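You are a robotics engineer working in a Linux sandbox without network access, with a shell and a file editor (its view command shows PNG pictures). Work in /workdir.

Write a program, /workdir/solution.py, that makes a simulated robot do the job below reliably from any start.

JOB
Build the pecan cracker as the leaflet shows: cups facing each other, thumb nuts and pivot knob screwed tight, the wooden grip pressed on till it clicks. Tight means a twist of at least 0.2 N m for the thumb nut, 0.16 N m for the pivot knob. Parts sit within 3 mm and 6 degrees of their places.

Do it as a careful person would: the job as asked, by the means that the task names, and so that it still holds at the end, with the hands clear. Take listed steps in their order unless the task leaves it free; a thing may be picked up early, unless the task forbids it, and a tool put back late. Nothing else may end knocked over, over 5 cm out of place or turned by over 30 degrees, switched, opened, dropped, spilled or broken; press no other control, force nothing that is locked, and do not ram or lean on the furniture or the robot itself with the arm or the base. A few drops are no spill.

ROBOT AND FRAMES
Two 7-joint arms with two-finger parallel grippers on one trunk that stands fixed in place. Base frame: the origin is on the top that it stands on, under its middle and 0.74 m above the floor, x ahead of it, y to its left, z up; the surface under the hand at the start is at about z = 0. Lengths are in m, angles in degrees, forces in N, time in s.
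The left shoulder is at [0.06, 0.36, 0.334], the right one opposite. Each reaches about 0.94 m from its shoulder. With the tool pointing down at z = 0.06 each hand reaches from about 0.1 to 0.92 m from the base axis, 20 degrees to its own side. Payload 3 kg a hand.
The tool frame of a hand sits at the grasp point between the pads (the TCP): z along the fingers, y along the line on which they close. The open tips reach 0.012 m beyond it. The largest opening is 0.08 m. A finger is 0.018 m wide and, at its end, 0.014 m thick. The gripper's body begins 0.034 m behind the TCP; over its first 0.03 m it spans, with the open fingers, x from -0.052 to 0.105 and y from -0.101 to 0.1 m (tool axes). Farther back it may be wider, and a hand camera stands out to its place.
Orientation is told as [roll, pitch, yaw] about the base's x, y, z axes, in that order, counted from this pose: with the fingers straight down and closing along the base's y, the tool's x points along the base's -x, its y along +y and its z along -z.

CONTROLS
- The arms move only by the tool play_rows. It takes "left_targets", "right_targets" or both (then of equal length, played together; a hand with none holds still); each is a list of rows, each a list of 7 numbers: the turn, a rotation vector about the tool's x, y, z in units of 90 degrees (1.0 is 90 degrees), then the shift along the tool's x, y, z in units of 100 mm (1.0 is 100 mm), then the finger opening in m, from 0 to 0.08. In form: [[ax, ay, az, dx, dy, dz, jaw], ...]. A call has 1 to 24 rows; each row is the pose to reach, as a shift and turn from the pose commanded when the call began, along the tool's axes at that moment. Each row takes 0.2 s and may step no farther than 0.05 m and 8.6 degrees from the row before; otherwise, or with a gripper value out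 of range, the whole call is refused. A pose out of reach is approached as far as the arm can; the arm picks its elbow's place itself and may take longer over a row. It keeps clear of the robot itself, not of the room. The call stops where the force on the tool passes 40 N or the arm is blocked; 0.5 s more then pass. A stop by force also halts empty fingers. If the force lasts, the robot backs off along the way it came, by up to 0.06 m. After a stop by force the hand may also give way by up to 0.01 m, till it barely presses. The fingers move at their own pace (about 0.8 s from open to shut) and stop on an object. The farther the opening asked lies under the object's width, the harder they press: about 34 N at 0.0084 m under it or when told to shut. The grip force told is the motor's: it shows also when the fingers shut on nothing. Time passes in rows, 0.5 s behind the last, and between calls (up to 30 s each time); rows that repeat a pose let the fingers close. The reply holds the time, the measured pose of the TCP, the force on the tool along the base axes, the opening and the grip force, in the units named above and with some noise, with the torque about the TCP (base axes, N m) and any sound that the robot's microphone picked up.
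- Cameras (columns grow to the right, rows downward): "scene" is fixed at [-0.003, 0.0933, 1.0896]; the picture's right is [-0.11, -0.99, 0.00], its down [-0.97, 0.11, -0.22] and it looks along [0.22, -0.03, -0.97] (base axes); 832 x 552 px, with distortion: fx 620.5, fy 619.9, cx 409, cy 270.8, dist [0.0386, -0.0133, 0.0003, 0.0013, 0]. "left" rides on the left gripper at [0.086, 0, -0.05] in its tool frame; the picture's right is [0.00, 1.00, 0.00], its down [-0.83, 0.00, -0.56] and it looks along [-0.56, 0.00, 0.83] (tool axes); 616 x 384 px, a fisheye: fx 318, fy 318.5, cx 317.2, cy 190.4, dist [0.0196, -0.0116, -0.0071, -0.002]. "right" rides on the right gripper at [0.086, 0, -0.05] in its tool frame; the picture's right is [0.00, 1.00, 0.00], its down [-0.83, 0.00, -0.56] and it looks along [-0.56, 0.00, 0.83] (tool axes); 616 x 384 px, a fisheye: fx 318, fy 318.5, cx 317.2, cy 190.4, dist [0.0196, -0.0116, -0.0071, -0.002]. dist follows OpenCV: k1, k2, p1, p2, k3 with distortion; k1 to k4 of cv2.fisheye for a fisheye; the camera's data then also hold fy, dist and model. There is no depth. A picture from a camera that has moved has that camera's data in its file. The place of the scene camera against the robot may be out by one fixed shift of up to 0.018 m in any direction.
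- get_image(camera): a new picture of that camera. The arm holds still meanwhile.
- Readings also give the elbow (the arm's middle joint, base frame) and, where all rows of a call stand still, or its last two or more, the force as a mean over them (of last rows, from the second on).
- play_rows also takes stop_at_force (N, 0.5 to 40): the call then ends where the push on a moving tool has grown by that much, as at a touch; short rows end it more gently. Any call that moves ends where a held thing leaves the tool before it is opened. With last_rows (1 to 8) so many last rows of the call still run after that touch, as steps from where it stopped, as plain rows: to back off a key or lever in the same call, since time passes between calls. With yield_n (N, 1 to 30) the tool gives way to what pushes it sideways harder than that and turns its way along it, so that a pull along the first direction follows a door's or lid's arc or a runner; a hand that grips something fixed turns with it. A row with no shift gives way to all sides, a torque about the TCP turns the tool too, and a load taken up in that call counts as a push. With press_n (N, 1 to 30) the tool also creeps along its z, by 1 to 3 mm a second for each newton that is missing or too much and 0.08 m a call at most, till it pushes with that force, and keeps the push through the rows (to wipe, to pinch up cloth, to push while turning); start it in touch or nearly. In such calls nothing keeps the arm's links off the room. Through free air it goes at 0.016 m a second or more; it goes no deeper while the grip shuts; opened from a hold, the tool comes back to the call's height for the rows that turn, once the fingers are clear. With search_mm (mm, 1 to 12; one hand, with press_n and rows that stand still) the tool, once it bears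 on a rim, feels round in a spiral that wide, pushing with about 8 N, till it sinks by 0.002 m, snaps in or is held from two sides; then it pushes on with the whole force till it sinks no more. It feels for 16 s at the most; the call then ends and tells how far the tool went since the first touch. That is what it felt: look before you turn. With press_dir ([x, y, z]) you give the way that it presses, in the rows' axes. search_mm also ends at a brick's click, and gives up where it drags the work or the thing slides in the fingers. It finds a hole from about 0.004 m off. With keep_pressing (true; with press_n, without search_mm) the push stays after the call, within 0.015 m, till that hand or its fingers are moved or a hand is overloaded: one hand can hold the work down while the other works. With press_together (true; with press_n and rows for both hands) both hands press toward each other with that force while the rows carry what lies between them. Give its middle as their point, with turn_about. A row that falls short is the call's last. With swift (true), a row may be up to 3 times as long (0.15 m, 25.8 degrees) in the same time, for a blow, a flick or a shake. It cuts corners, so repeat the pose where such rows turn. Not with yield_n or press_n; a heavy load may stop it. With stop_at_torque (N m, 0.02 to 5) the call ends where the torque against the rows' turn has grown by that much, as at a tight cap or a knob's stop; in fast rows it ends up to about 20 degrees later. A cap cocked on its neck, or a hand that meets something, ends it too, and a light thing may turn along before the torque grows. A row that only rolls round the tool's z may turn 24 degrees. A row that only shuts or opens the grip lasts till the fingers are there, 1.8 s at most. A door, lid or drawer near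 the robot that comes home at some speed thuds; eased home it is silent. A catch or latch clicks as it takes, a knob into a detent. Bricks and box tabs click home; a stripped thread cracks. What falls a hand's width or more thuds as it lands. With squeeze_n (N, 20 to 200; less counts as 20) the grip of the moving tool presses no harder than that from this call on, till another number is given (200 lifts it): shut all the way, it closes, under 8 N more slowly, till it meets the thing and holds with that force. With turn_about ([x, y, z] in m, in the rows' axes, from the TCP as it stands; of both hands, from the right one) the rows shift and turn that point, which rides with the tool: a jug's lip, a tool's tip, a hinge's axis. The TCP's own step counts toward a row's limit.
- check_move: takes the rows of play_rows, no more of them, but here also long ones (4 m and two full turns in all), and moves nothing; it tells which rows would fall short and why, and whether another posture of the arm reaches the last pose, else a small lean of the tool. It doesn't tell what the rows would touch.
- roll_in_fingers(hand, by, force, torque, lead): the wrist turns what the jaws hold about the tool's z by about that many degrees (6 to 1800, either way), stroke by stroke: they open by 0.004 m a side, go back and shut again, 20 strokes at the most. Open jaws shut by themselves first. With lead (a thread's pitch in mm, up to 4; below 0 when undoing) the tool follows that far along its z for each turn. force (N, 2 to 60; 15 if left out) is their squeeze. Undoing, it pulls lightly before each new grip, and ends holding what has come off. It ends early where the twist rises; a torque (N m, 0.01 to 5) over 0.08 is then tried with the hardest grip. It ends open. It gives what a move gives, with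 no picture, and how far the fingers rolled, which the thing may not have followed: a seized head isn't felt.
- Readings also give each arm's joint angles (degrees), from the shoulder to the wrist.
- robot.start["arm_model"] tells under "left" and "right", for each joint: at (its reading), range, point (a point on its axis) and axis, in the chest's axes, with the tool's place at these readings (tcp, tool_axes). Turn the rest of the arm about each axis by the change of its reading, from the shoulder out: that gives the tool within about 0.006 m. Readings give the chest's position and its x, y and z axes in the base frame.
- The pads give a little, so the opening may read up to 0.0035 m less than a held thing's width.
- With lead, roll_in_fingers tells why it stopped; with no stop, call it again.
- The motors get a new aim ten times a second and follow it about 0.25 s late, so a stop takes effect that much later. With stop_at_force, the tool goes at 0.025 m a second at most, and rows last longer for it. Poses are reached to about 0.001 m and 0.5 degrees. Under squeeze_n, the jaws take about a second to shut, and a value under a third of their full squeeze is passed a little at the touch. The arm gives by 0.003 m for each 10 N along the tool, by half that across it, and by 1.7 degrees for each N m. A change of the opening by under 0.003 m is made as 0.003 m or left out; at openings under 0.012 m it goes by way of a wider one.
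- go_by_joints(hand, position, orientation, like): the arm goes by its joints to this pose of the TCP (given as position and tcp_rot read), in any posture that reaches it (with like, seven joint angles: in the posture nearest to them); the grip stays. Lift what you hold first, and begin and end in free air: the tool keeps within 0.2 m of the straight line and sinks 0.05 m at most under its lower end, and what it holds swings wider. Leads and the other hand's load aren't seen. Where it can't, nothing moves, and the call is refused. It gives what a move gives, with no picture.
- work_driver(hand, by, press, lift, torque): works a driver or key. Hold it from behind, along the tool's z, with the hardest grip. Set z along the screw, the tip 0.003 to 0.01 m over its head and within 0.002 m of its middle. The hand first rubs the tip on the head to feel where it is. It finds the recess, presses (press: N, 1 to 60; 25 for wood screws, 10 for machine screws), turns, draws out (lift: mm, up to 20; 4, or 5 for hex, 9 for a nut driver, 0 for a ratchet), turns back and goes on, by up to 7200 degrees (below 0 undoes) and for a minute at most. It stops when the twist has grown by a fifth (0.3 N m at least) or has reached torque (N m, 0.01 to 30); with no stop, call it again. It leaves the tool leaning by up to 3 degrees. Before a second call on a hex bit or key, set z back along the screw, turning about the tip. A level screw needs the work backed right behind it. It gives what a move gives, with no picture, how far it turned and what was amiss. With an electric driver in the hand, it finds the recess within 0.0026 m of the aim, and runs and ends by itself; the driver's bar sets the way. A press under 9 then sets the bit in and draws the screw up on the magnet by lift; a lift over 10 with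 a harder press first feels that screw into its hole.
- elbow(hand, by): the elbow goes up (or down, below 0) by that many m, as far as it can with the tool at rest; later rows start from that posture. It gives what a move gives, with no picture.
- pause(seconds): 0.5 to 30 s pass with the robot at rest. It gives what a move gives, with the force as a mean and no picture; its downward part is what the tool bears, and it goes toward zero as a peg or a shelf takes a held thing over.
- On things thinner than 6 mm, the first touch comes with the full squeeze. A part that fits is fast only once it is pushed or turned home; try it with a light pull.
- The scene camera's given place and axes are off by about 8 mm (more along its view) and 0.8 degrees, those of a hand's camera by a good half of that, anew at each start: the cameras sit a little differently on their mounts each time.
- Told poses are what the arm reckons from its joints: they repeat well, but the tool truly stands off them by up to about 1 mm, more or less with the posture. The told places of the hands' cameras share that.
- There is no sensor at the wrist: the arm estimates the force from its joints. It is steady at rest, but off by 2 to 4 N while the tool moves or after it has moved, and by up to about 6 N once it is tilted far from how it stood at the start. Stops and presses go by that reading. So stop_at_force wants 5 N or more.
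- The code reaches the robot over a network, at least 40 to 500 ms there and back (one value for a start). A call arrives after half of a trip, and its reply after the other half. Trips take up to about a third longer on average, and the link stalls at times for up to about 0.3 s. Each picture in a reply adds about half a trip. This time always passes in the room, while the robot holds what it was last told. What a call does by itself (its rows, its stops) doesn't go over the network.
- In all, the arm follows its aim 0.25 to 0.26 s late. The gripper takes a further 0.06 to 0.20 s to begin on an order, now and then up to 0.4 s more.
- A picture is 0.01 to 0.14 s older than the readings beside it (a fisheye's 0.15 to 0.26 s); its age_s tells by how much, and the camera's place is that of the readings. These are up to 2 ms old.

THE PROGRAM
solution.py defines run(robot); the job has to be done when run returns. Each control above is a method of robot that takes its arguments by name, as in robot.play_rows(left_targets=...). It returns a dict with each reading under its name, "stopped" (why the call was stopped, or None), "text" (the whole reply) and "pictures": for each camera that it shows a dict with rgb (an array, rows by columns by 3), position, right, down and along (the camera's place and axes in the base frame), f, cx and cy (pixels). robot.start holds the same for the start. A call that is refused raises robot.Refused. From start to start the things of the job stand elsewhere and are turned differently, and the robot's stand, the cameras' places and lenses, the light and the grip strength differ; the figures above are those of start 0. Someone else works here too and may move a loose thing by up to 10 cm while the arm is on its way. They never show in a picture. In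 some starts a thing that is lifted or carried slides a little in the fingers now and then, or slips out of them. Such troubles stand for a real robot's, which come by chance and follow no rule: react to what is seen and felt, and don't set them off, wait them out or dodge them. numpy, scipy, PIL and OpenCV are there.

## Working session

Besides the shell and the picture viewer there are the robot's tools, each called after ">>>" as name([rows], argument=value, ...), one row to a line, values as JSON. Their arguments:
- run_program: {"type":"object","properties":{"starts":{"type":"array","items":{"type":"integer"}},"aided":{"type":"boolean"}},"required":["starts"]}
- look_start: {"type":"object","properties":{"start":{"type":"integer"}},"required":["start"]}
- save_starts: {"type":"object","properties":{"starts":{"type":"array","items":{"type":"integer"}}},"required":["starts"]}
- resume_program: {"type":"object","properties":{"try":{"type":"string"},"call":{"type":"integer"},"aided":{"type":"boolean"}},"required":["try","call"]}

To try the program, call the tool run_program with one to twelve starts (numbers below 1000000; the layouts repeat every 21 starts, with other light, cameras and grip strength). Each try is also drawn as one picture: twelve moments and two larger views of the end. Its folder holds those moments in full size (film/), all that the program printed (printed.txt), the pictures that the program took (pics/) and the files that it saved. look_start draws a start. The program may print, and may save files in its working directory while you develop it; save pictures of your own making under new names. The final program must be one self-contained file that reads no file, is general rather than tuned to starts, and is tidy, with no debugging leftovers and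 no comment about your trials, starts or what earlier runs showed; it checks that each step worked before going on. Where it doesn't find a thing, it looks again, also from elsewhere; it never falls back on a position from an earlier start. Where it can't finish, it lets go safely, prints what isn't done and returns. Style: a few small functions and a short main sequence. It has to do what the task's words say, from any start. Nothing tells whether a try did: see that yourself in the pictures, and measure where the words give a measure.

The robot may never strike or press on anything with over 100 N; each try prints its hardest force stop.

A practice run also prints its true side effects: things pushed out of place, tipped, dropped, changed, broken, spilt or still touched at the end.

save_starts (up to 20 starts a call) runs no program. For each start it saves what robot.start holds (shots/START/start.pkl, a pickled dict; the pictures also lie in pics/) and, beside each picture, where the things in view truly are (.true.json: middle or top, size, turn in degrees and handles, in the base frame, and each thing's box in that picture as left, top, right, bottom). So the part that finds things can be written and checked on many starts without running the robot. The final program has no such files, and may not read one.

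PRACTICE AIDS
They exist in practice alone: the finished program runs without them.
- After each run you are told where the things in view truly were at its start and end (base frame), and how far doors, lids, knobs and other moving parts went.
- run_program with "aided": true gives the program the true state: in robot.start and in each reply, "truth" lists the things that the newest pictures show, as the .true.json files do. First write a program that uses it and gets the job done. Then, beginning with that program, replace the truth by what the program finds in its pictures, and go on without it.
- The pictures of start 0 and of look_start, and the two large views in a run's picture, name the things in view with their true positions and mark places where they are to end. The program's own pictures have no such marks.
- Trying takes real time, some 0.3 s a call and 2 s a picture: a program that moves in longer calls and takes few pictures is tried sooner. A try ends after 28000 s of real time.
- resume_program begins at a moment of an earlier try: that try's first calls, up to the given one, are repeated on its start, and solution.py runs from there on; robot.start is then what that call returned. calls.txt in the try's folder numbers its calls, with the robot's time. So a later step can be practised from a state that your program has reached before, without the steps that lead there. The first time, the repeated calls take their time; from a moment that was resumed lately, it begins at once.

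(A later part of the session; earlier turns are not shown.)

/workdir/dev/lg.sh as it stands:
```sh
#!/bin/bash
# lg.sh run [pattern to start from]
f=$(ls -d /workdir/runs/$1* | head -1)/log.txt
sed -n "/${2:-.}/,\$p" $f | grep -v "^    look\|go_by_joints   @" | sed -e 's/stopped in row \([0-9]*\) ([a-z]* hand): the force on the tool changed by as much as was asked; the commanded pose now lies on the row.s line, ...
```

>>> run_program(starts=[7,8,19,1,2,3,11,12,14,17], aided=true)

```text
start 7: the program ran to its end; ended at 1817 s after 1003 calls; force stops 0; side effects: none; picture: runs/027_start7/film.png
truly, at the start (base frame, m): cracker base middle [0.355, 0.05, 0.038], turned -90.0 degrees; shell pan middle [0.221, 0.276, 0.006], turned 135.0 degrees; anvil block middle [0.583, 0.312, 0.016], turned 23.0 degrees; ram bar middle [0.341, -0.256, 0.017], turned 173.0 degrees; keeper plate middle [0.042, -0.121, 0.004], turned 42.0 degrees; pivot spacer middle [0.219, 0.082, 0.01], turned 155.0 degrees; cracker lever middle [0.344, -0.174, 0.013], turned 89.0 degrees; toggle link middle [0.271, -0.398, 0.004], turned -27.0 degrees; shell guard middle [0.458, 0.381, 0.029], turned -104.0 degrees; thumb nut middle [0.333, 0.43, 0.007], turned -36.0 degrees; thumb nut middle [0.166, 0.392, 0.007], turned 158.0 degrees; thumb nut middle [0.414, 0.252, 0.007], turned -10.0 degrees; pivot knob middle [0.188, -0.059, 0.008], turned -63.0 degrees; lever grip middle [0.195, -0.276, 0.014], turned -123.0 degrees; leaflet middle [0.583, -0.04, 0.133], turned -94.0 degrees
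truly, at the end (base frame, m): cracker base middle [0.354, 0.05, 0.038], turned -90.0 degrees; shell pan middle [0.354, 0.104, 0.033], turned -90.0 degrees; anvil block middle [0.355, 0.15, 0.043], turned -90.0 degrees; ram bar middle [0.355, 0.034, 0.056], turned -90.0 degrees; keeper plate middle [0.354, 0.038, 0.062], turned 90.0 degrees; pivot spacer middle [0.395, -0.06, 0.037], turned 126.0 degrees; cracker lever middle [0.324, -0.06, 0.06], turned -90.0 degrees; toggle link middle [0.355, -0.032, 0.061], turned -90.0 degrees; shell guard middle [0.355, 0.103, 0.06], turned -90.0 degrees; thumb nut middle [0.354, 0.154, 0.066], turned 142.0 degrees; thumb nut middle [0.382, 0.037, 0.073], turned -22.0 degrees; thumb nut middle [0.326, 0.037, 0.073], turned 81.0 degrees; pivot knob middle [0.396, -0.06, 0.065], turned 25.0 degrees; lever grip middle [0.246, -0.06, 0.077], turned -59.0 degrees

start 8: the program ran to its end; ended at 1287 s after 597 calls; force stops 3, the hardest at 40 N; side effects: none; picture: runs/027_start8/film.png
truly, at the start (base frame, m): cracker base middle [0.337, -0.162, 0.038], turned -91.0 degrees; shell pan middle [0.371, 0.101, 0.006], turned 1.0 degrees; anvil block middle [0.127, 0.08, 0.016], turned -157.0 degrees; ram bar middle [0.107, -0.123, 0.017], turned -176.0 degrees; keeper plate middle [0.291, 0.074, 0.004], turned 145.0 degrees; pivot spacer middle [0.38, -0.517, 0.01], turned -23.0 degrees; cracker lever middle [0.368, -0.355, 0.013], turned -90.0 degrees; toggle link middle [0.238, -0.559, 0.004], turned -129.0 degrees; shell guard middle [0.488, 0.075, 0.029], turned -52.0 degrees; thumb nut middle [0.245, 0.219, 0.007], turned 21.0 degrees; thumb nut middle [0.482, -0.043, 0.007], turned -129.0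 degrees; thumb nut middle [0.402, 0.224, 0.007], turned 135.0 degrees; pivot knob middle [0.312, -0.414, 0.008], turned 112.0 degrees; lever grip middle [0.239, -0.399, 0.014], turned -8.0 degrees; leaflet middle [0.653, -0.203, 0.133], turned -89.0 degrees
truly, at the end (base frame, m): cracker base middle [0.337, -0.162, 0.038], turned -91.0 degrees; shell pan middle [0.338, -0.108, 0.033], turned -91.0 degrees; anvil block middle [0.34, -0.063, 0.043], turned -91.0 degrees; ram bar middle [0.336, -0.194, 0.056], turned 89.0 degrees; keeper plate middle [0.336, -0.175, 0.062], turned 89.0 degrees; pivot spacer middle [0.38, -0.517, 0.01], turned -23.0 degrees; cracker lever middle [0.368, -0.355, 0.013], turned -90.0 degrees; toggle link middle [0.238, -0.559, 0.004], turned -129.0 degrees; shell guard middle [0.488, 0.075, 0.029], turned -52.0 degrees; thumb nut middle [0.245, 0.219, 0.007], turned 21.0 degrees; thumb nut middle [0.482, -0.043, 0.007], turned -129.0 degrees; thumb nut middle [0.402, 0.224, 0.007], turned 135.0 degrees; pivot knob middle [0.312, -0.414, 0.008], turned 112.0 degrees; lever grip middle [0.239, -0.399, 0.014], turned -8.0 degrees
ram: it slipped out of the fingers
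ram: it slipped out of the fingers
keeper plate: it does not go in
keeper plate: it does not go in
keeper plate: it does not go in
keeper plate: it does not go in
keeper plate: it does not go in
keeper plate: the hand met something
keeper plate: the hand met something
keeper plate: the hand met something
keeper plate: the hand met something
Stopped at keeper plate: the hand met something. Not fitted: keeper plate, thumb nut, thumb nut, thumb nut, spacer, lever, pivot knob, toggle link, grip, shell guard

start 19: the program ran to its end; ended at 1915 s after 978 calls; force stops 0; side effects: none; picture: runs/027_start19/film.png
truly, at the start (base frame, m): cracker base middle [0.41, -0.143, 0.038], turned 96.0 degrees; shell pan middle [0.133, -0.132, 0.006], turned -89.0 degrees; anvil block middle [0.323, 0.215, 0.016], turned 72.0 degrees; ram bar middle [0.25, -0.262, 0.017], turned 92.0 degrees; keeper plate middle [0.089, -0.235, 0.004], turned 59.0 degrees; pivot spacer middle [0.204, -0.428, 0.01], turned 80.0 degrees; cracker lever middle [0.327, -0.406, 0.013], turned -96.0 degrees; toggle link middle [0.441, -0.505, 0.004], turned -111.0 degrees; shell guard middle [0.26, 0.074, 0.029], turned 156.0 degrees; thumb nut middle [0.433, 0.144, 0.007], turned 69.0 degrees; thumb nut middle [0.198, -0.033, 0.007], turned -179.0 degrees; thumb nut middle [0.367, 0.129, 0.007], turned -100.0 degrees; pivot knob middle [0.242, -0.544, 0.008], turned 116.0 degrees; lever grip middle [0.483, -0.34, 0.014], turned 7.0 degrees; leaflet middle [0.626, -0.075, 0.133], turned -88.0 degrees
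truly, at the end (base frame, m): cracker base middle [0.409, -0.142, 0.038], turned 96.0 degrees; shell pan middle [0.415, -0.196, 0.033], turned -83.0 degrees; anvil block middle [0.419, -0.24, 0.043], turned 96.0 degrees; ram bar middle [0.407, -0.127, 0.056], turned 95.0 degrees; keeper plate middle [0.407, -0.129, 0.062], turned 96.0 degrees; pivot spacer middle [0.356, -0.038, 0.037], turned -3.0 degrees; cracker lever middle [0.428, -0.03, 0.06], turned 96.0 degrees; toggle link middle [0.401, -0.06, 0.061], turned -84.0 degrees; shell guard middle [0.415, -0.197, 0.06], turned 96.0 degrees; thumb nut middle [0.436, -0.126, 0.073], turned 73.0 degrees; thumb nut middle [0.38, -0.132, 0.073], turned -10.0 degrees; thumb nut middle [0.42, -0.246, 0.066], turned 67.0 degrees; pivot knob middle [0.356, -0.037, 0.065], turned 127.0 degrees; lever grip middle [0.505, -0.021, 0.077], turned 115.0 degrees

start 1: the program ran to its end; ended at 2607 s after 1573 calls; force stops 0; side effects: none; picture: runs/027_start1/film.png
truly, at the start (base frame, m): cracker base middle [0.378, 0.134, 0.038], turned 94.0 degrees; shell pan middle [0.454, 0.509, 0.006], turned 135.0 degrees; anvil block middle [0.298, 0.436, 0.016], turned -99.0 degrees; ram bar middle [0.099, 0.155, 0.017], turned 134.0 degrees; keeper plate middle [0.131, -0.188, 0.004], turned 138.0 degrees; pivot spacer middle [0.329, -0.151, 0.01], turned -49.0 degrees; cracker lever middle [0.37, -0.078, 0.013], turned -85.0 degrees; toggle link middle [0.327, -0.241, 0.004], turned -4.0 degrees; shell guard middle [0.241, 0.547, 0.029], turned 85.0 degrees; thumb nut middle [0.516, 0.421, 0.007], turned -136.0 degrees; thumb nut middle [0.36, 0.398, 0.007], turned 170.0 degrees; thumb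 nut middle [0.184, 0.41, 0.007], turned 53.0 degrees; pivot knob middle [0.23, 0.2, 0.008], turned -40.0 degrees; lever grip middle [0.162, 0.017, 0.014], turned 115.0 degrees; leaflet middle [0.628, 0.088, 0.133], turned -80.0 degrees
truly, at the end (base frame, m): cracker base middle [0.378, 0.134, 0.038], turned 94.0 degrees; shell pan middle [0.383, 0.08, 0.033], turned 94.0 degrees; anvil block middle [0.385, 0.035, 0.043], turned 95.0 degrees; ram bar middle [0.369, 0.149, 0.048], turned 94.0 degrees; keeper plate middle [0.377, 0.148, 0.062], turned -86.0 degrees; pivot spacer middle [0.329, 0.241, 0.037], turned 91.0 degrees; cracker lever middle [0.399, 0.246, 0.06], turned 94.0 degrees; toggle link middle [0.371, 0.216, 0.061], turned 94.0 degrees; shell guard middle [0.382, 0.08, 0.06], turned -86.0 degrees; thumb nut middle [0.405, 0.149, 0.073], turned -46.0 degrees; thumb nut middle [0.349, 0.145, 0.073], turned 112.0 degrees; thumb nut middle [0.385, 0.03, 0.066], turned -114.0 degrees; pivot knob middle [0.328, 0.241, 0.065], turned 42.0 degrees; lever grip middle [0.477, 0.252, 0.077], turned 121.0 degrees
ram: it slipped out of the fingers
ram: the hand met something
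ram: it sits askew in the fingers
keeper plate: it is not where it was
grip: the base is not where it was
grip: it is nowhere to be seen
grip: it is nowhere to be seen
shell guard: it is not where it was
shell guard: it is not where it was

start 2: the program ran to its end; ended at 2077 s after 1035 calls; force stops 0; side effects: none; picture: runs/027_start2/film.png
truly, at the start (base frame, m): cracker base middle [0.366, 0.033, 0.038], turned -93.0 degrees; shell pan middle [0.142, 0.148, 0.006], turned 82.0 degrees; anvil block middle [0.373, 0.312, 0.016], turned 60.0 degrees; ram bar middle [0.168, -0.108, 0.017], turned -171.0 degrees; keeper plate middle [0.145, 0.035, 0.004], turned 63.0 degrees; pivot spacer middle [0.265, -0.192, 0.01], turned -60.0 degrees; cracker lever middle [0.389, -0.174, 0.013], turned -84.0 degrees; toggle link middle [0.408, -0.335, 0.004], turned -102.0 degrees; shell guard middle [0.366, 0.43, 0.029], turned -77.0 degrees; thumb nut middle [0.096, 0.217, 0.007], turned 140.0 degrees; thumb nut middle [0.285, 0.327, 0.007], turned 102.0 degrees; thumb nut middle [0.463, 0.287, 0.007], turned -51.0 degrees; pivot knob middle [0.067, -0.125, 0.008], turned 166.0 degrees; lever grip middle [0.098, -0.23, 0.014], turned -117.0 degrees; leaflet middle [0.604, 0.126, 0.133], turned -90.0 degrees
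truly, at the end (base frame, m): cracker base middle [0.366, 0.033, 0.038], turned -93.0 degrees; shell pan middle [0.369, 0.086, 0.033], turned -93.0 degrees; anvil block middle [0.372, 0.131, 0.043], turned -93.0 degrees; ram bar middle [0.366, 0.017, 0.056], turned -94.0 degrees; keeper plate middle [0.366, 0.02, 0.062], turned 87.0 degrees; pivot spacer middle [0.402, -0.079, 0.037], turned 73.0 degrees; cracker lever middle [0.33, -0.075, 0.06], turned -93.0 degrees; toggle link middle [0.362, -0.05, 0.061], turned -93.0 degrees; shell guard middle [0.369, 0.086, 0.06], turned 87.0 degrees; thumb nut middle [0.372, 0.136, 0.066], turned 49.0 degrees; thumb nut middle [0.393, 0.018, 0.073], turned -105.0 degrees; thumb nut middle [0.337, 0.021, 0.073], turned 79.0 degrees; pivot knob middle [0.402, -0.08, 0.065], turned 178.0 degrees; lever grip middle [0.252, -0.07, 0.077], turned -61.0 degrees
pivot knob: it is not where it was
pivot knob: the hand does not reach there
pivot knob: there is no free way for the arm
pivot knob: there is no free way for the arm
pivot knob: there is no free way for the arm

start 3: the program ran to its end; ended at 2826 s after 1719 calls; force stops 0; side effects: none; picture: runs/027_start3/film.png
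truly, at the start (base frame, m): cracker base middle [0.347, -0.04, 0.038], turned -103.0 degrees; shell pan middle [0.092, 0.084, 0.006], turned 109.0 degrees; anvil block middle [0.525, 0.243, 0.016], turned -50.0 degrees; ram bar middle [0.14, -0.178, 0.017], turned 4.0 degrees; keeper plate middle [0.042, -0.225, 0.004], turned -23.0 degrees; pivot spacer middle [0.244, -0.253, 0.01], turned -44.0 degrees; cracker lever middle [0.368, -0.255, 0.013], turned -90.0 degrees; toggle link middle [0.514, -0.338, 0.004], turned 80.0 degrees; shell guard middle [0.238, 0.215, 0.029], turned 81.0 degrees; thumb nut middle [0.121, 0.207, 0.007], turned -53.0 degrees; thumb nut middle [0.106, -0.041, 0.007], turned 106.0 degrees; thumb nut middle [0.324, 0.215, 0.007], turned -12.0 degrees; pivot knob middle [0.334, -0.347, 0.008], turned 12.0 degrees; lever grip middle [0.179, -0.244, 0.014], turned 154.0 degrees; leaflet middle [0.637, -0.046, 0.133], turned -93.0 degrees
truly, at the end (base frame, m): cracker base middle [0.347, -0.04, 0.038], turned -103.0 degrees; shell pan middle [0.36, 0.012, 0.033], turned 76.0 degrees; anvil block middle [0.37, 0.057, 0.043], turned -103.0 degrees; ram bar middle [0.343, -0.055, 0.056], turned -103.0 degrees; keeper plate middle [0.344, -0.052, 0.062], turned 77.0 degrees; pivot spacer middle [0.362, -0.156, 0.037], turned 123.0 degrees; cracker lever middle [0.293, -0.14, 0.06], turned -103.0 degrees; toggle link middle [0.329, -0.121, 0.061], turned 77.0 degrees; shell guard middle [0.238, 0.215, 0.029], turned 81.0 degrees; thumb nut middle [0.371, 0.061, 0.066], turned -85.0 degrees; thumb nut middle [0.317, -0.046, 0.073], turned 98.0 degrees; thumb nut middle [0.371, -0.059, 0.073], turned -16.0 degrees; pivot knob middle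 [0.362, -0.157, 0.065], turned 124.0 degrees; lever grip middle [0.217, -0.122, 0.077], turned 88.0 degrees
grip: the base cannot be looked at
grip: it is nowhere to be seen
grip: it is nowhere to be seen
grip: it is nowhere to be seen
grip: it is nowhere to be seen
grip: it is nowhere to be seen
grip: it is nowhere to be seen
grip: it is nowhere to be seen
grip: it is nowhere to be seen
Stopped at grip: it is nowhere to be seen. Not fitted: grip, shell guard

start 11: the program ran to its end; ended at 1752 s after 1026 calls; force stops 0; side effects: none; picture: runs/027_start11/film.png
truly, at the start (base frame, m): cracker base middle [0.389, -0.009, 0.038], turned -101.0 degrees; shell pan middle [0.464, 0.238, 0.006], turned -65.0 degrees; anvil block middle [0.341, 0.402, 0.016], turned -139.0 degrees; ram bar middle [0.314, 0.282, 0.017], turned -10.0 degrees; keeper plate middle [0.291, -0.34, 0.004], turned 62.0 degrees; pivot spacer middle [0.147, 0.008, 0.01], turned 177.0 degrees; cracker lever middle [0.346, -0.247, 0.013], turned -95.0 degrees; toggle link middle [0.226, 0.041, 0.004], turned -69.0 degrees; shell guard middle [0.423, 0.34, 0.029], turned -8.0 degrees; thumb nut middle [0.091, 0.174, 0.007], turned -161.0 degrees; thumb nut middle [0.229, 0.142, 0.007], turned 79.0 degrees; thumb nut middle [0.184, 0.267, 0.007], turned -100.0 degrees; pivot knob middle [0.132, 0.068, 0.008], turned -128.0 degrees; lever grip middle [0.148, -0.252, 0.014], turned -158.0 degrees; leaflet middle [0.627, -0.04, 0.133], turned -92.0 degrees
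truly, at the end (base frame, m): cracker base middle [0.388, -0.009, 0.038], turned -102.0 degrees; shell pan middle [0.4, 0.044, 0.033], turned 79.0 degrees; anvil block middle [0.408, 0.087, 0.043], turned -101.0 degrees; ram bar middle [0.385, -0.024, 0.056], turned -101.0 degrees; keeper plate middle [0.385, -0.021, 0.062], turned -102.0 degrees; pivot spacer middle [0.407, -0.124, 0.037], turned -118.0 degrees; cracker lever middle [0.336, -0.109, 0.06], turned -102.0 degrees; toggle link middle [0.372, -0.089, 0.061], turned -103.0 degrees; shell guard middle [0.4, 0.044, 0.06], turned -102.0 degrees; thumb nut middle [0.413, -0.027, 0.073], turned 2.0 degrees; thumb nut middle [0.409, 0.093, 0.066], turned 154.0 degrees; thumb nut middle [0.358, -0.016, 0.073], turned -92.0 degrees; pivot knob middle [0.407, -0.125, 0.065], turned -162.0 degrees; lever grip middle [0.26, -0.093, 0.077], turned -77.0 degrees
ram: it slipped out of the fingers
pivot knob: it does not go in
lever: it is not at its seat

start 12: the program ran to its end; ended at 1585 s after 980 calls; force stops 0; side effects: none; picture: runs/027_start12/film.png
truly, at the start (base frame, m): cracker base middle [0.355, 0.05, 0.038], turned -90.0 degrees; shell pan middle [0.248, 0.38, 0.006], turned -16.0 degrees; anvil block middle [0.34, 0.341, 0.016], turned -99.0 degrees; ram bar middle [0.124, 0.189, 0.017], turned 104.0 degrees; keeper plate middle [0.295, -0.247, 0.004], turned 72.0 degrees; pivot spacer middle [0.216, -0.289, 0.01], turned 19.0 degrees; cracker lever middle [0.485, -0.105, 0.013], turned 10.0 degrees; toggle link middle [0.424, -0.3, 0.004], turned 79.0 degrees; shell guard middle [0.211, 0.219, 0.029], turned 0.0 degrees; thumb nut middle [0.148, 0.0, 0.007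], turned 159.0 degrees; thumb nut middle [0.47, 0.275, 0.007], turned 50.0 degrees; thumb nut middle [0.298, -0.179, 0.007], turned -15.0 degrees; pivot knob middle [0.217, 0.014, 0.008], turned 64.0 degrees; lever grip middle [0.307, -0.392, 0.014], turned 110.0 degrees; leaflet middle [0.638, 0.131, 0.133], turned -93.0 degrees
truly, at the end (base frame, m): cracker base middle [0.354, 0.05, 0.038], turned -91.0 degrees; shell pan middle [0.354, 0.103, 0.033], turned -90.0 degrees; anvil block middle [0.355, 0.149, 0.043], turned -91.0 degrees; ram bar middle [0.354, 0.034, 0.056], turned -91.0 degrees; keeper plate middle [0.354, 0.037, 0.062], turned 90.0 degrees; pivot spacer middle [0.395, -0.061, 0.037], turned -86.0 degrees; cracker lever middle [0.323, -0.06, 0.06], turned -90.0 degrees; toggle link middle [0.353, -0.033, 0.061], turned 90.0 degrees; shell guard middle [0.355, 0.104, 0.06], turned 89.0 degrees; thumb nut middle [0.382, 0.036, 0.073], turned -163.0 degrees; thumb nut middle [0.326, 0.037, 0.073], turned -140.0 degrees; thumb nut middle [0.355, 0.154, 0.066], turned 156.0 degrees; pivot knob middle [0.395, -0.061, 0.065], turned -24.0 degrees; lever grip middle [0.245, -0.059, 0.077], turned 75.0 degrees
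lever: it is not at its seat
shell guard: the hand does not reach there

start 14: the program ran to its end; ended at 1242 s after 612 calls; force stops 0; side effects: none; picture: runs/027_start14/film.png
truly, at the start (base frame, m): cracker base middle [0.344, -0.15, 0.038], turned 90.0 degrees; shell pan middle [0.151, 0.104, 0.006], turned -160.0 degrees; anvil block middle [0.44, 0.101, 0.016], turned 178.0 degrees; ram bar middle [0.197, -0.274, 0.017], turned 61.0 degrees; keeper plate middle [0.076, -0.089, 0.004], turned -98.0 degrees; pivot spacer middle [0.252, -0.39, 0.01], turned 104.0 degrees; cracker lever middle [0.38, -0.356, 0.013], turned -82.0 degrees; toggle link middle [0.451, -0.479, 0.004], turned 173.0 degrees; shell guard middle [0.512, 0.194, 0.029], turned 29.0 degrees; thumb nut middle [0.472, -0.003, 0.007], turned 100.0 degrees; thumb nut middle [0.315, 0.239, 0.007], turned -5.0 degrees; thumb nut middle [0.18, -0.378, 0.007], turned 121.0 degrees; pivot knob middle [0.327, -0.448, 0.008], turned -133.0 degrees; lever grip middle [0.17, -0.485, 0.014], turned -102.0 degrees; leaflet middle [0.645, -0.22, 0.133], turned -85.0 degrees
truly, at the end (base frame, m): cracker base middle [0.344, -0.15, 0.038], turned 90.0 degrees; shell pan middle [0.344, -0.204, 0.033], turned 91.0 degrees; anvil block middle [0.344, -0.248, 0.043], turned 91.0 degrees; ram bar middle [0.345, -0.135, 0.056], turned 90.0 degrees; keeper plate middle [0.343, -0.137, 0.062], turned 90.0 degrees; pivot spacer middle [0.252, -0.39, 0.01], turned 104.0 degrees; cracker lever middle [0.38, -0.356, 0.013], turned -82.0 degrees; toggle link middle [0.451, -0.479, 0.004], turned 173.0 degrees; shell guard middle [0.512, 0.194, 0.029], turned 29.0 degrees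; thumb nut middle [0.472, -0.003, 0.007], turned 100.0 degrees; thumb nut middle [0.344, -0.254, 0.066], turned 169.0 degrees; thumb nut middle [0.144, -0.386, 0.007], turned -109.0 degrees; pivot knob middle [0.327, -0.448, 0.008], turned -133.0 degrees; lever grip middle [0.17, -0.485, 0.014], turned -102.0 degrees
anvil: it slipped out of the fingers
ram: it slipped out of the fingers
ram: it slipped out of the fingers
keeper plate: it slipped out of the fingers
thumb nut: it is not where it was
thumb nut: the fingers did not close on it
thumb nut: the place is out of reach
thumb nut: the place is out of reach
thumb nut: the place is out of reach
thumb nut: the place is out of reach
thumb nut: the place is out of reach
thumb nut: the place is out of reach
thumb nut: the place is out of reach
thumb nut: the place is out of reach
Stopped at thumb nut: the place is out of reach. Not fitted: thumb nut, thumb nut, spacer, lever, pivot knob, toggle link, grip, shell guard

start 17: the program ran to its end; ended at 2187 s after 1111 calls; force stops 0; side effects: none; picture: runs/027_start17/film.png
truly, at the start (base frame, m): cracker base middle [0.344, -0.019, 0.038], turned -103.0 degrees; shell pan middle [0.315, 0.378, 0.006], turned -174.0 degrees; ram bar middle [0.183, -0.27, 0.017], turned 177.0 degrees; keeper plate middle [0.201, -0.326, 0.004], turned 92.0 degrees; pivot spacer middle [0.122, 0.043, 0.01], turned -119.0 degrees; cracker lever middle [0.374, -0.232, 0.013], turned -95.0 degrees; shell guard middle [0.254, 0.267, 0.029], turned -29.0 degrees; thumb nut middle [0.173, -0.015, 0.007], turned 120.0 degrees; thumb nut middle [0.553, 0.21, 0.007], turned 122.0 degrees; thumb nut middle [0.347, 0.232, 0.007], turned 114.0 degrees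; pivot knob middle [0.388, -0.297, 0.008], turned -108.0 degrees; lever grip middle [0.375, -0.388, 0.014], turned -52.0 degrees; leaflet middle [0.595, -0.122, 0.133], turned -95.0 degrees
truly, at the end (base frame, m): cracker base middle [0.342, -0.019, 0.038], turned -102.0 degrees; shell pan middle [0.355, 0.033, 0.033], turned 78.0 degrees; anvil block middle [0.364, 0.078, 0.043], turned -103.0 degrees; ram bar middle [0.339, -0.034, 0.056], turned -102.0 degrees; keeper plate middle [0.34, -0.031, 0.062], turned -103.0 degrees; pivot spacer middle [0.359, -0.135, 0.037], turned 51.0 degrees; cracker lever middle [0.289, -0.119, 0.06], turned -103.0 degrees; toggle link middle [0.325, -0.098, 0.061], turned 77.0 degrees; shell guard middle [0.355, 0.034, 0.06], turned 78.0 degrees; thumb nut middle [0.365, 0.083, 0.066], turned -98.0 degrees; thumb nut middle [0.312, -0.025, 0.073], turned -110.0 degrees; thumb nut middle [0.367, -0.037, 0.073], turned 127.0 degrees; pivot knob middle [0.36, -0.135, 0.065], turned 95.0 degrees; lever grip middle [0.213, -0.102, 0.077], turned -57.0 degrees
anvil: the fingers did not close on it
thumb nut: it is not where it was
lever: it is not where it was
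lever: it is not at its seat
shell guard: it is not down in its seat
shell guard: it is not down in its seat
```

```bash
cd /workdir; for s in 8 1; do echo == $s; grep -h "^real" runs/027_start$s/log.txt; W=230 N=300 bash dev/lg.sh 027_start$s/ 'install ram' | grep "sightings\|!!\|MEASURED\|merit\|^# .*\(install\|seek\|aside\|aim\)\|left the" | head -34; done
```

```text
== 8
real 1663 s cpu 131 s
== 1
real 3094 s cpu 261 ssed: can't read /workdir/runs/027_start8/calls.txt/log.txt: Not a directory
sed: can't read /workdir/runs/027_start1/calls.txt/log.txt: Not a directory
```

```bash
cd /workdir; wc -l src/*.py; ls runs | tail -12; cat src/a_geometry.py src/b_parts.py
```

```text
  171 src/a_geometry.py
  107 src/b_parts.py
  270 src/c_vision.py
  217 src/d_arms.py
  193 src/e_room.py
  120 src/f_find.py
  128 src/g_handle.py
  176 src/h_pick.py
  178 src/i_fit.py
   72 src/j_main.py
 1632 total
026_start7
026_start8
027_start1
027_start11
027_start12
027_start14
027_start17
027_start19
027_start2
027_start3
027_start7
027_start8
"""Builds the pecan cracker.

The hand cameras are calibrated on the cracker's base, and the parts are found by fitting their solid models to
the pictures. Each part is then fetched by whichever arm reaches it, fitted in the leaflet's order and checked.
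Models are written in mm; poses are 4 x 4 matrices in m.
"""
import copy
import itertools
from dataclasses import dataclass, field, replace

import cv2
import numpy as np
from scipy.spatial.distance import cdist
from scipy.spatial.transform import Rotation

MM = 1e-3
inv, norm = np.linalg.inv, np.linalg.norm


class Trouble(Exception):
    """A step did not work out; it may be tried again."""


# ---------------------------------------------------------------- geometry

def pose(point=(0, 0, 0), axes=np.eye(3)):
    T = np.eye(4)
    T[:3, :3], T[:3, 3] = axes, point
    return T


def shift(x=0, y=0, z=0):
    return pose(np.array([x, y, z]) * MM)


def turn(axes, degrees):
    return pose(axes=Rotation.from_euler(axes, degrees, degrees=True).as_matrix())


def nudge(v):
    """The pose of a small shift (m) and rotation vector (rad)."""
    return pose(v[:3], Rotation.from_rotvec(v[3:6]).as_matrix())


def apply(T, points):
    return np.asarray(points) @ T[:3, :3].T + T[:3, 3]


def unit(v):
    return v / (norm(v, axis=-1, keepdims=True) + 1e-12)


def angle(T):
    return np.degrees(Rotation.from_matrix(T[:3, :3]).magnitude())


def heading(T):
    return np.degrees(np.arctan2(T[1, 0] - T[0, 1], T[0, 0] + T[1, 1]))


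DOWN = turn('y', 180)


def hand_pose(point, yaw=0, tilt=0):
    """A tool pose with the fingers down; a positive tilt leans the hand away from its camera."""
    return pose(point) @ turn('z', yaw) @ turn('y', tilt) @ DOWN


def circle(x, y, d):
    a = np.radians(np.arange(0, 360, 15))
    return np.c_[x + d / 2 * np.cos(a), y + d / 2 * np.sin(a)]


def rectangle(x, y, w, h, r=0):
    corners = np.array([(1, 1), (-1, 1), (-1, -1), (1, -1)])[:, None] * (w / 2 - r, h / 2 - r)
    a = np.radians(np.arange(4)[:, None] * 90 + np.linspace(0, 90, 5 if r else 1))
    return (corners + r * np.stack([np.cos(a), np.sin(a)], -1)).reshape(-1, 2) + (x, y)


def level(outline, z):
    return np.c_[outline, np.full(len(outline), z)] * MM


def box(x, y, w, h, z0, z1, r=0):
    """A solid is a stack of rings of corner points."""
    return np.stack([level(rectangle(x, y, w, h, r), z) for z in (z0, z1)])


def lathe(x, y, *profile):
    return np.stack([level(circle(x, y, d), z) for z, d in profile])


def rod(x, y, d, z0, z1):
    return lathe(x, y, (z0, d), (z1, d))


def pin(x, y, d, z0, z1, chamfer, tip):
    return lathe(x, y, (z0, d), (z1 - chamfer, d), (z1, tip))


def face_normals(solid):
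    """Outward normals by band and side, with the end faces as the first and the last band."""
    sides = unit(np.cross(np.roll(solid[:-1], -1, 1) - solid[:-1], solid[1:] - solid[:-1]))
    ends = [unit(np.cross(ring - ring[0], np.roll(ring, -1, 0) - ring[0]).sum(0)) for ring in solid[[0, -1]]]
    return np.concatenate([-ends[0] + 0 * sides[:1], sides, ends[1] + 0 * sides[:1]])


class Model:
    """Convex solids and the rims of their holes, with points sampled along all edges."""

    def __init__(self, solids, rims=(), spacing=2 * MM):
        self.solids, self.rims, self.planes = solids, rims, []
        edges = []
        for number, solid in enumerate(solids):
            n = face_normals(solid)
            normals = np.vstack([n[0, :1], n[1:-1].reshape(-1, 3), n[-1, :1]])
            self.planes.append((normals, (solid.reshape(-1, 3) @ normals.T).max(0)))
            edges += [(solid, np.roll(solid, -1, 1), n[:-1], n[1:], number),
                      (solid[:-1], solid[1:], np.roll(n[1:-1], 1, 1), n[1:-1], number)]
        for rim, normal in rims:
            n = 0 * rim + normal
            edges.append((rim, np.roll(rim, -1, 0), n, n, -1))
        a, b, n1, n2 = (np.concatenate([e[k].reshape(-1, 3) for e in edges]) for k in range(4))
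        owner = np.concatenate([np.full(e[0].size // 3, e[4]) for e in edges])
        length = norm(b - a, axis=1)
        count = np.maximum(1, np.round(length / spacing)).astype(int)
        i = np.repeat(np.arange(len(a)), count)
        along = np.concatenate([(np.arange(k) + 0.5) / k for k in count])
        self.points, self.tangents = a[i] + (b - a)[i] * along[:, None], unit(b - a)[i]
        self.n1, self.n2, self.owner, self.length = n1[i], n2[i], owner[i], (length / count)[i]
        self.sharp = ((self.n1 * self.n2).sum(1) < 0.6) | (self.owner < 0)
        self.middle = (self.points.min(0) + self.points.max(0)) / 2
        # Edges on which a solid stands are blurred by shadows and mirror images, so they count less.
        outward = unit(self.n1 + self.n2)
        foot = (np.minimum(self.n1[:, 2], self.n2[:, 2]) < -0.99) & (self.owner >= 0)
        self.trust = np.where(foot, 0.2, 1)
        self.probes = self.points + 0.3 * MM * outward * np.where(foot[:, None], (1, 1, -1), 1)

    def hides(self, points, eye, owner=-1):
        """Which of the points lie in a solid, or behind one as seen from the eye."""
        hidden = np.zeros(len(points), bool)
        for number, (normals, offsets) in enumerate(self.planes):
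            here, there = points @ normals.T - offsets, eye @ normals.T - offsets
            t = here / (here - there + 1e-12)
            enter = np.where(here > 0, np.where(there < 0, t, 2), 0).max(1)
            leave = np.where((here <= 0) & (there > 0), t, 1).min(1)
            hidden |= (enter < leave) & (owner != number)
        return hidden

    def visible(self, eye):
        """The indices of the points on outlines and sharp edges that the eye sees."""
        front1, front2 = (((eye - self.points) * n).sum(1) > 0 for n in (self.n1, self.n2))
        i = np.flatnonzero((front1 != front2) | (front1 & self.sharp))
        return i[~self.hides(self.probes[i], eye, self.owner[i])]


def skin(solids, spacing):
    """Points spread over the solids' surfaces."""
    quads = []
    for solid in solids:
        closed = np.concatenate([0 * solid[:1] + solid[0].mean(0), solid, 0 * solid[:1] + solid[-1].mean(0)])
        turned = np.roll(closed, -1, 1)
        quads += list(np.stack([closed[:-1], turned[:-1], closed[1:], turned[1:]], 2).reshape(-1, 4, 3))
    points = []
    for a, b, c, d in quads:
        u, v = (np.linspace(0, 1, 2 + int(max(norm(e), norm(f)) / spacing))
                for e, f in ((b - a, d - c), (c - a, d - b)))
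        u, v = u[:, None, None], v[None, :, None]
        points.append(((a + (b - a) * u) * (1 - v) + (c + (d - c) * u) * v).reshape(-1, 3))
    points = np.vstack(points)
    return points[np.unique(np.round(points / (0.7 * spacing)), axis=0, return_index=True)[1]]
# ---------------------------------------------------------------- the kit

UP = np.array([0, 0, 1.0])
ONE_WAY = [np.eye(4)]
TWO_WAYS = [turn('z', a) for a in (0, 180)]
ANY_WAY = [turn('z', a) for a in range(0, 360, 15)]


@dataclass(eq=False)
class Thing:
    name: str
    model: Model
    colour: str                     # of its first solids, one word each
    turns: list                     # the turns about its z that leave it alike
    seat: np.ndarray = None         # its place on the base
    entry: float = 0                # how far over its seat it meets its guide, mm
    pinch: tuple = None             # x, y, z of the finger tips as it lies, when it is taken to be fitted, mm
    yaws: tuple = (0,)              # the hand's yaws that suit the pinch
    width: float = 0                # between the jaws, mm
    pitch: float = 0                # of its thread, mm
    clicks: bool = False            # whether it is pressed on
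    guide: str = None               # the part that it goes on, where that has play
    needs: tuple = ()               # the parts that have to stand right for it
    lying: np.ndarray = field(default_factory=lambda: np.eye(4))
    pose: np.ndarray = None
    fitted: bool = False

    def lies_on_side(self):
        return self.lying[2, 2] < 0.9

    def middle(self):
        return apply(self.pose, self.model.middle)

    def error(self, T, target):
        """How far one pose is from another, in mm and degrees, leaving out turns that make no difference."""
        off = inv(target) @ T
        distance = norm(apply(off, self.model.middle) - self.model.middle) / MM
        if self.turns is ANY_WAY:
            return distance, np.degrees(np.arccos(np.clip(off[2, 2], -1, 1)))
        return distance, min(angle(off @ other) for other in self.turns)

    def is_near(self, T, target, mm, degrees):
        return all(np.less(self.error(T, target), (mm, degrees)))


def holes(z, d, *places):
    return [(level(circle(x, y, d), z), UP) for x, y in places]


def ring(d, height, hole, boss=0):
    return Model([rod(0, 0, d, boss, height)] + [rod(0, 0, 12, 0, boss)] * (boss > 0), holes(height, hole, (0, 0)))


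def cup(x0, x1, z):
    return apply(shift(z=z) @ turn('y', 90), rod(0, 0, 17.7, x0, x1))


def base_model():
    solids = [box(0, 0, 300, 160, 0, 19), box(0, 0, 279.6, 139.7, 19, 27), box(18.3, 0, 52.5, 19, 27, 38.6),
              pin(-104.1, 0, 6, 27, 68.5, 1.9, 4.1), rod(110, 42, 12, 27, 57), pin(110, 42, 7.6, 57, 66.8, 1.9, 6),
              box(110, -60, 38.8, 11.7, 27, 47)]
    for s in (-1, 1):
        solids += [box(12.9, s * 24.75, 29.6, 30.1, 27, 57.3), pin(12.9, s * 28, 6, 57.3, 76, 1.9, 4.1),
                   box(-106.2, s * 23.25, 35.2, 4.5, 27, 31.6), box(-54.1, s * 48.6, 35.4, 4.6, 27, 31.6),
                   box(-81.6, s * 37, 2.3, 11.4, 27, 31.6), box(-26.6, s * 37, 2.3, 11.4, 27, 31.6),
                   box(110 + s * 22.1, -60, 5.4, 11.7, 27, 54.8)]
    return Model(solids, spacing=3 * MM)


def leaflet_model():
    sheet = apply(shift(y=-96) @ turn('x', 55), box(0, 161, 420, 322, -2, 0))
    return Model([sheet], spacing=8 * MM)


def kit():
    """The parts in the leaflet's order."""
    bead = np.stack([level(rectangle(0, 0, 47.5 + 2.6 * np.cos(a), 87.5 + 2.6 * np.cos(a), 4.5), 10 + 1.3 * np.sin(a))
                     for a in np.radians((-60, -20, 20, 60, 90))])
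    pan = Model([bead, box(0, 0, 48.4, 88.2, 0, 9, 4)], [(level(rectangle(0, 0, 45.5, 85.5, 2.6), 11.3), UP)])
    anvil = Model([box(0, 0, 40, 40, 0, 32, 3.2), cup(20, 30, 20.6)], holes(32, 7.9, (0, 0)))
    ram = Model([box(0, 0, 89, 17.7, 0, 18), cup(-54.7, -44.5, 9), pin(34.8, 0, 8, 18, 34.2, 3.2, 3.9)])
    keeper = Model([box(0, 0, 30, 80, 0, 8, 3)], holes(8, 7.8, (0, -28), (0, 28)))
    lever = Model([rod(0, 0, 32, 0, 10), box(0, -86, 15.7, 148, 0, 10)]
                  + [pin(0, y, 8, 10, 26, 3.3, 3.8) for y in (-42, -150)], holes(10, 12.8, (0, 0)))
    link = Model([box(0, 0, 75, 20, 0, 8, 5)], holes(8, 9.5, (-27.5, 0), (27.5, 0)))
    grip = Model([lathe(0, 0, (8, 17.6), (15, 23.2), (22, 28), (32.3, 27.6), (39, 18)), rod(0, 0, 17.8, 0, 14)],
                 [(level(circle(0, 0, 9), 0), -UP)])
    guard = Model([box(0, 0, 41, 81, 40.5, 42.5), rod(0, 0, 13.7, 42.5, 56.7)]
                  + [box(0, y, 41, 2, 0, 40.5) for y in (-39.5, 39.5)])
    nuts = [Thing('thumb nut', ring(25.6, 14, 6.4, 4), 'brass', ANY_WAY, seat, entry, (0, 0, 3), (0,), 26, 1)
            for seat, entry in ((shift(-104.1, 0, 59), 9.5), (shift(12.9, 28, 65.7), 10.3),
                                (shift(12.9, -28, 65.7), 10.3))]
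    return [
        Thing('shell pan', pan, 'steel', TWO_WAYS, shift(-54.1, 0, 27), 5, (0, 18, 6.5), (90,), 50),
        Thing('anvil', anvil, 'red brass', ONE_WAY, shift(-104.1, 0, 27), 41.5, (0, 0, 14), (0, 180), 40),
        Thing('ram', ram, 'steel brass', ONE_WAY, shift(20.2, 0, 38.6), 19, (20, 0, 4), (0, 180), 18),
        Thing('keeper plate', keeper, 'black', TWO_WAYS, shift(12.9, 0, 57.7), 19, (0, 0, 2), (90,), 30),
        *nuts,
        Thing('spacer', ring(28, 20, 12.9), 'white', ANY_WAY, shift(110, 42, 27), 40, (0, 0, 9), (0,), 28),
        Thing('lever', lever, 'red', ONE_WAY, shift(110, 42, 47), 20, (0, -66, 2), (90, -90), 16),
        Thing('pivot knob', ring(33.6, 15, 8.5, 4), 'black', ANY_WAY, shift(110, 42, 57), 9.8, (0, 0, 3), (0,), 34, 1.25),
        Thing('toggle link', link, 'steel', TWO_WAYS, shift(82.5, 0, 57), 16, (0, 0, 2), (0,), 20,
              needs=('ram', 'lever')),
        Thing('grip', grip, 'brown', ANY_WAY, shift(110, -108, 57), 18, (4, 0, 3), (0,), 28, clicks=True, guide='lever',
              needs=('lever',), lying=shift(z=14) @ turn('y', 90) @ shift(z=-20)),
        Thing('shell guard', guard, 'orange', TWO_WAYS, shift(-54.1, 0, 31), 8, (0, 0, 45), (0, 45, 90, 135), 14,
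              guide='shell pan', needs=('ram',))]
```

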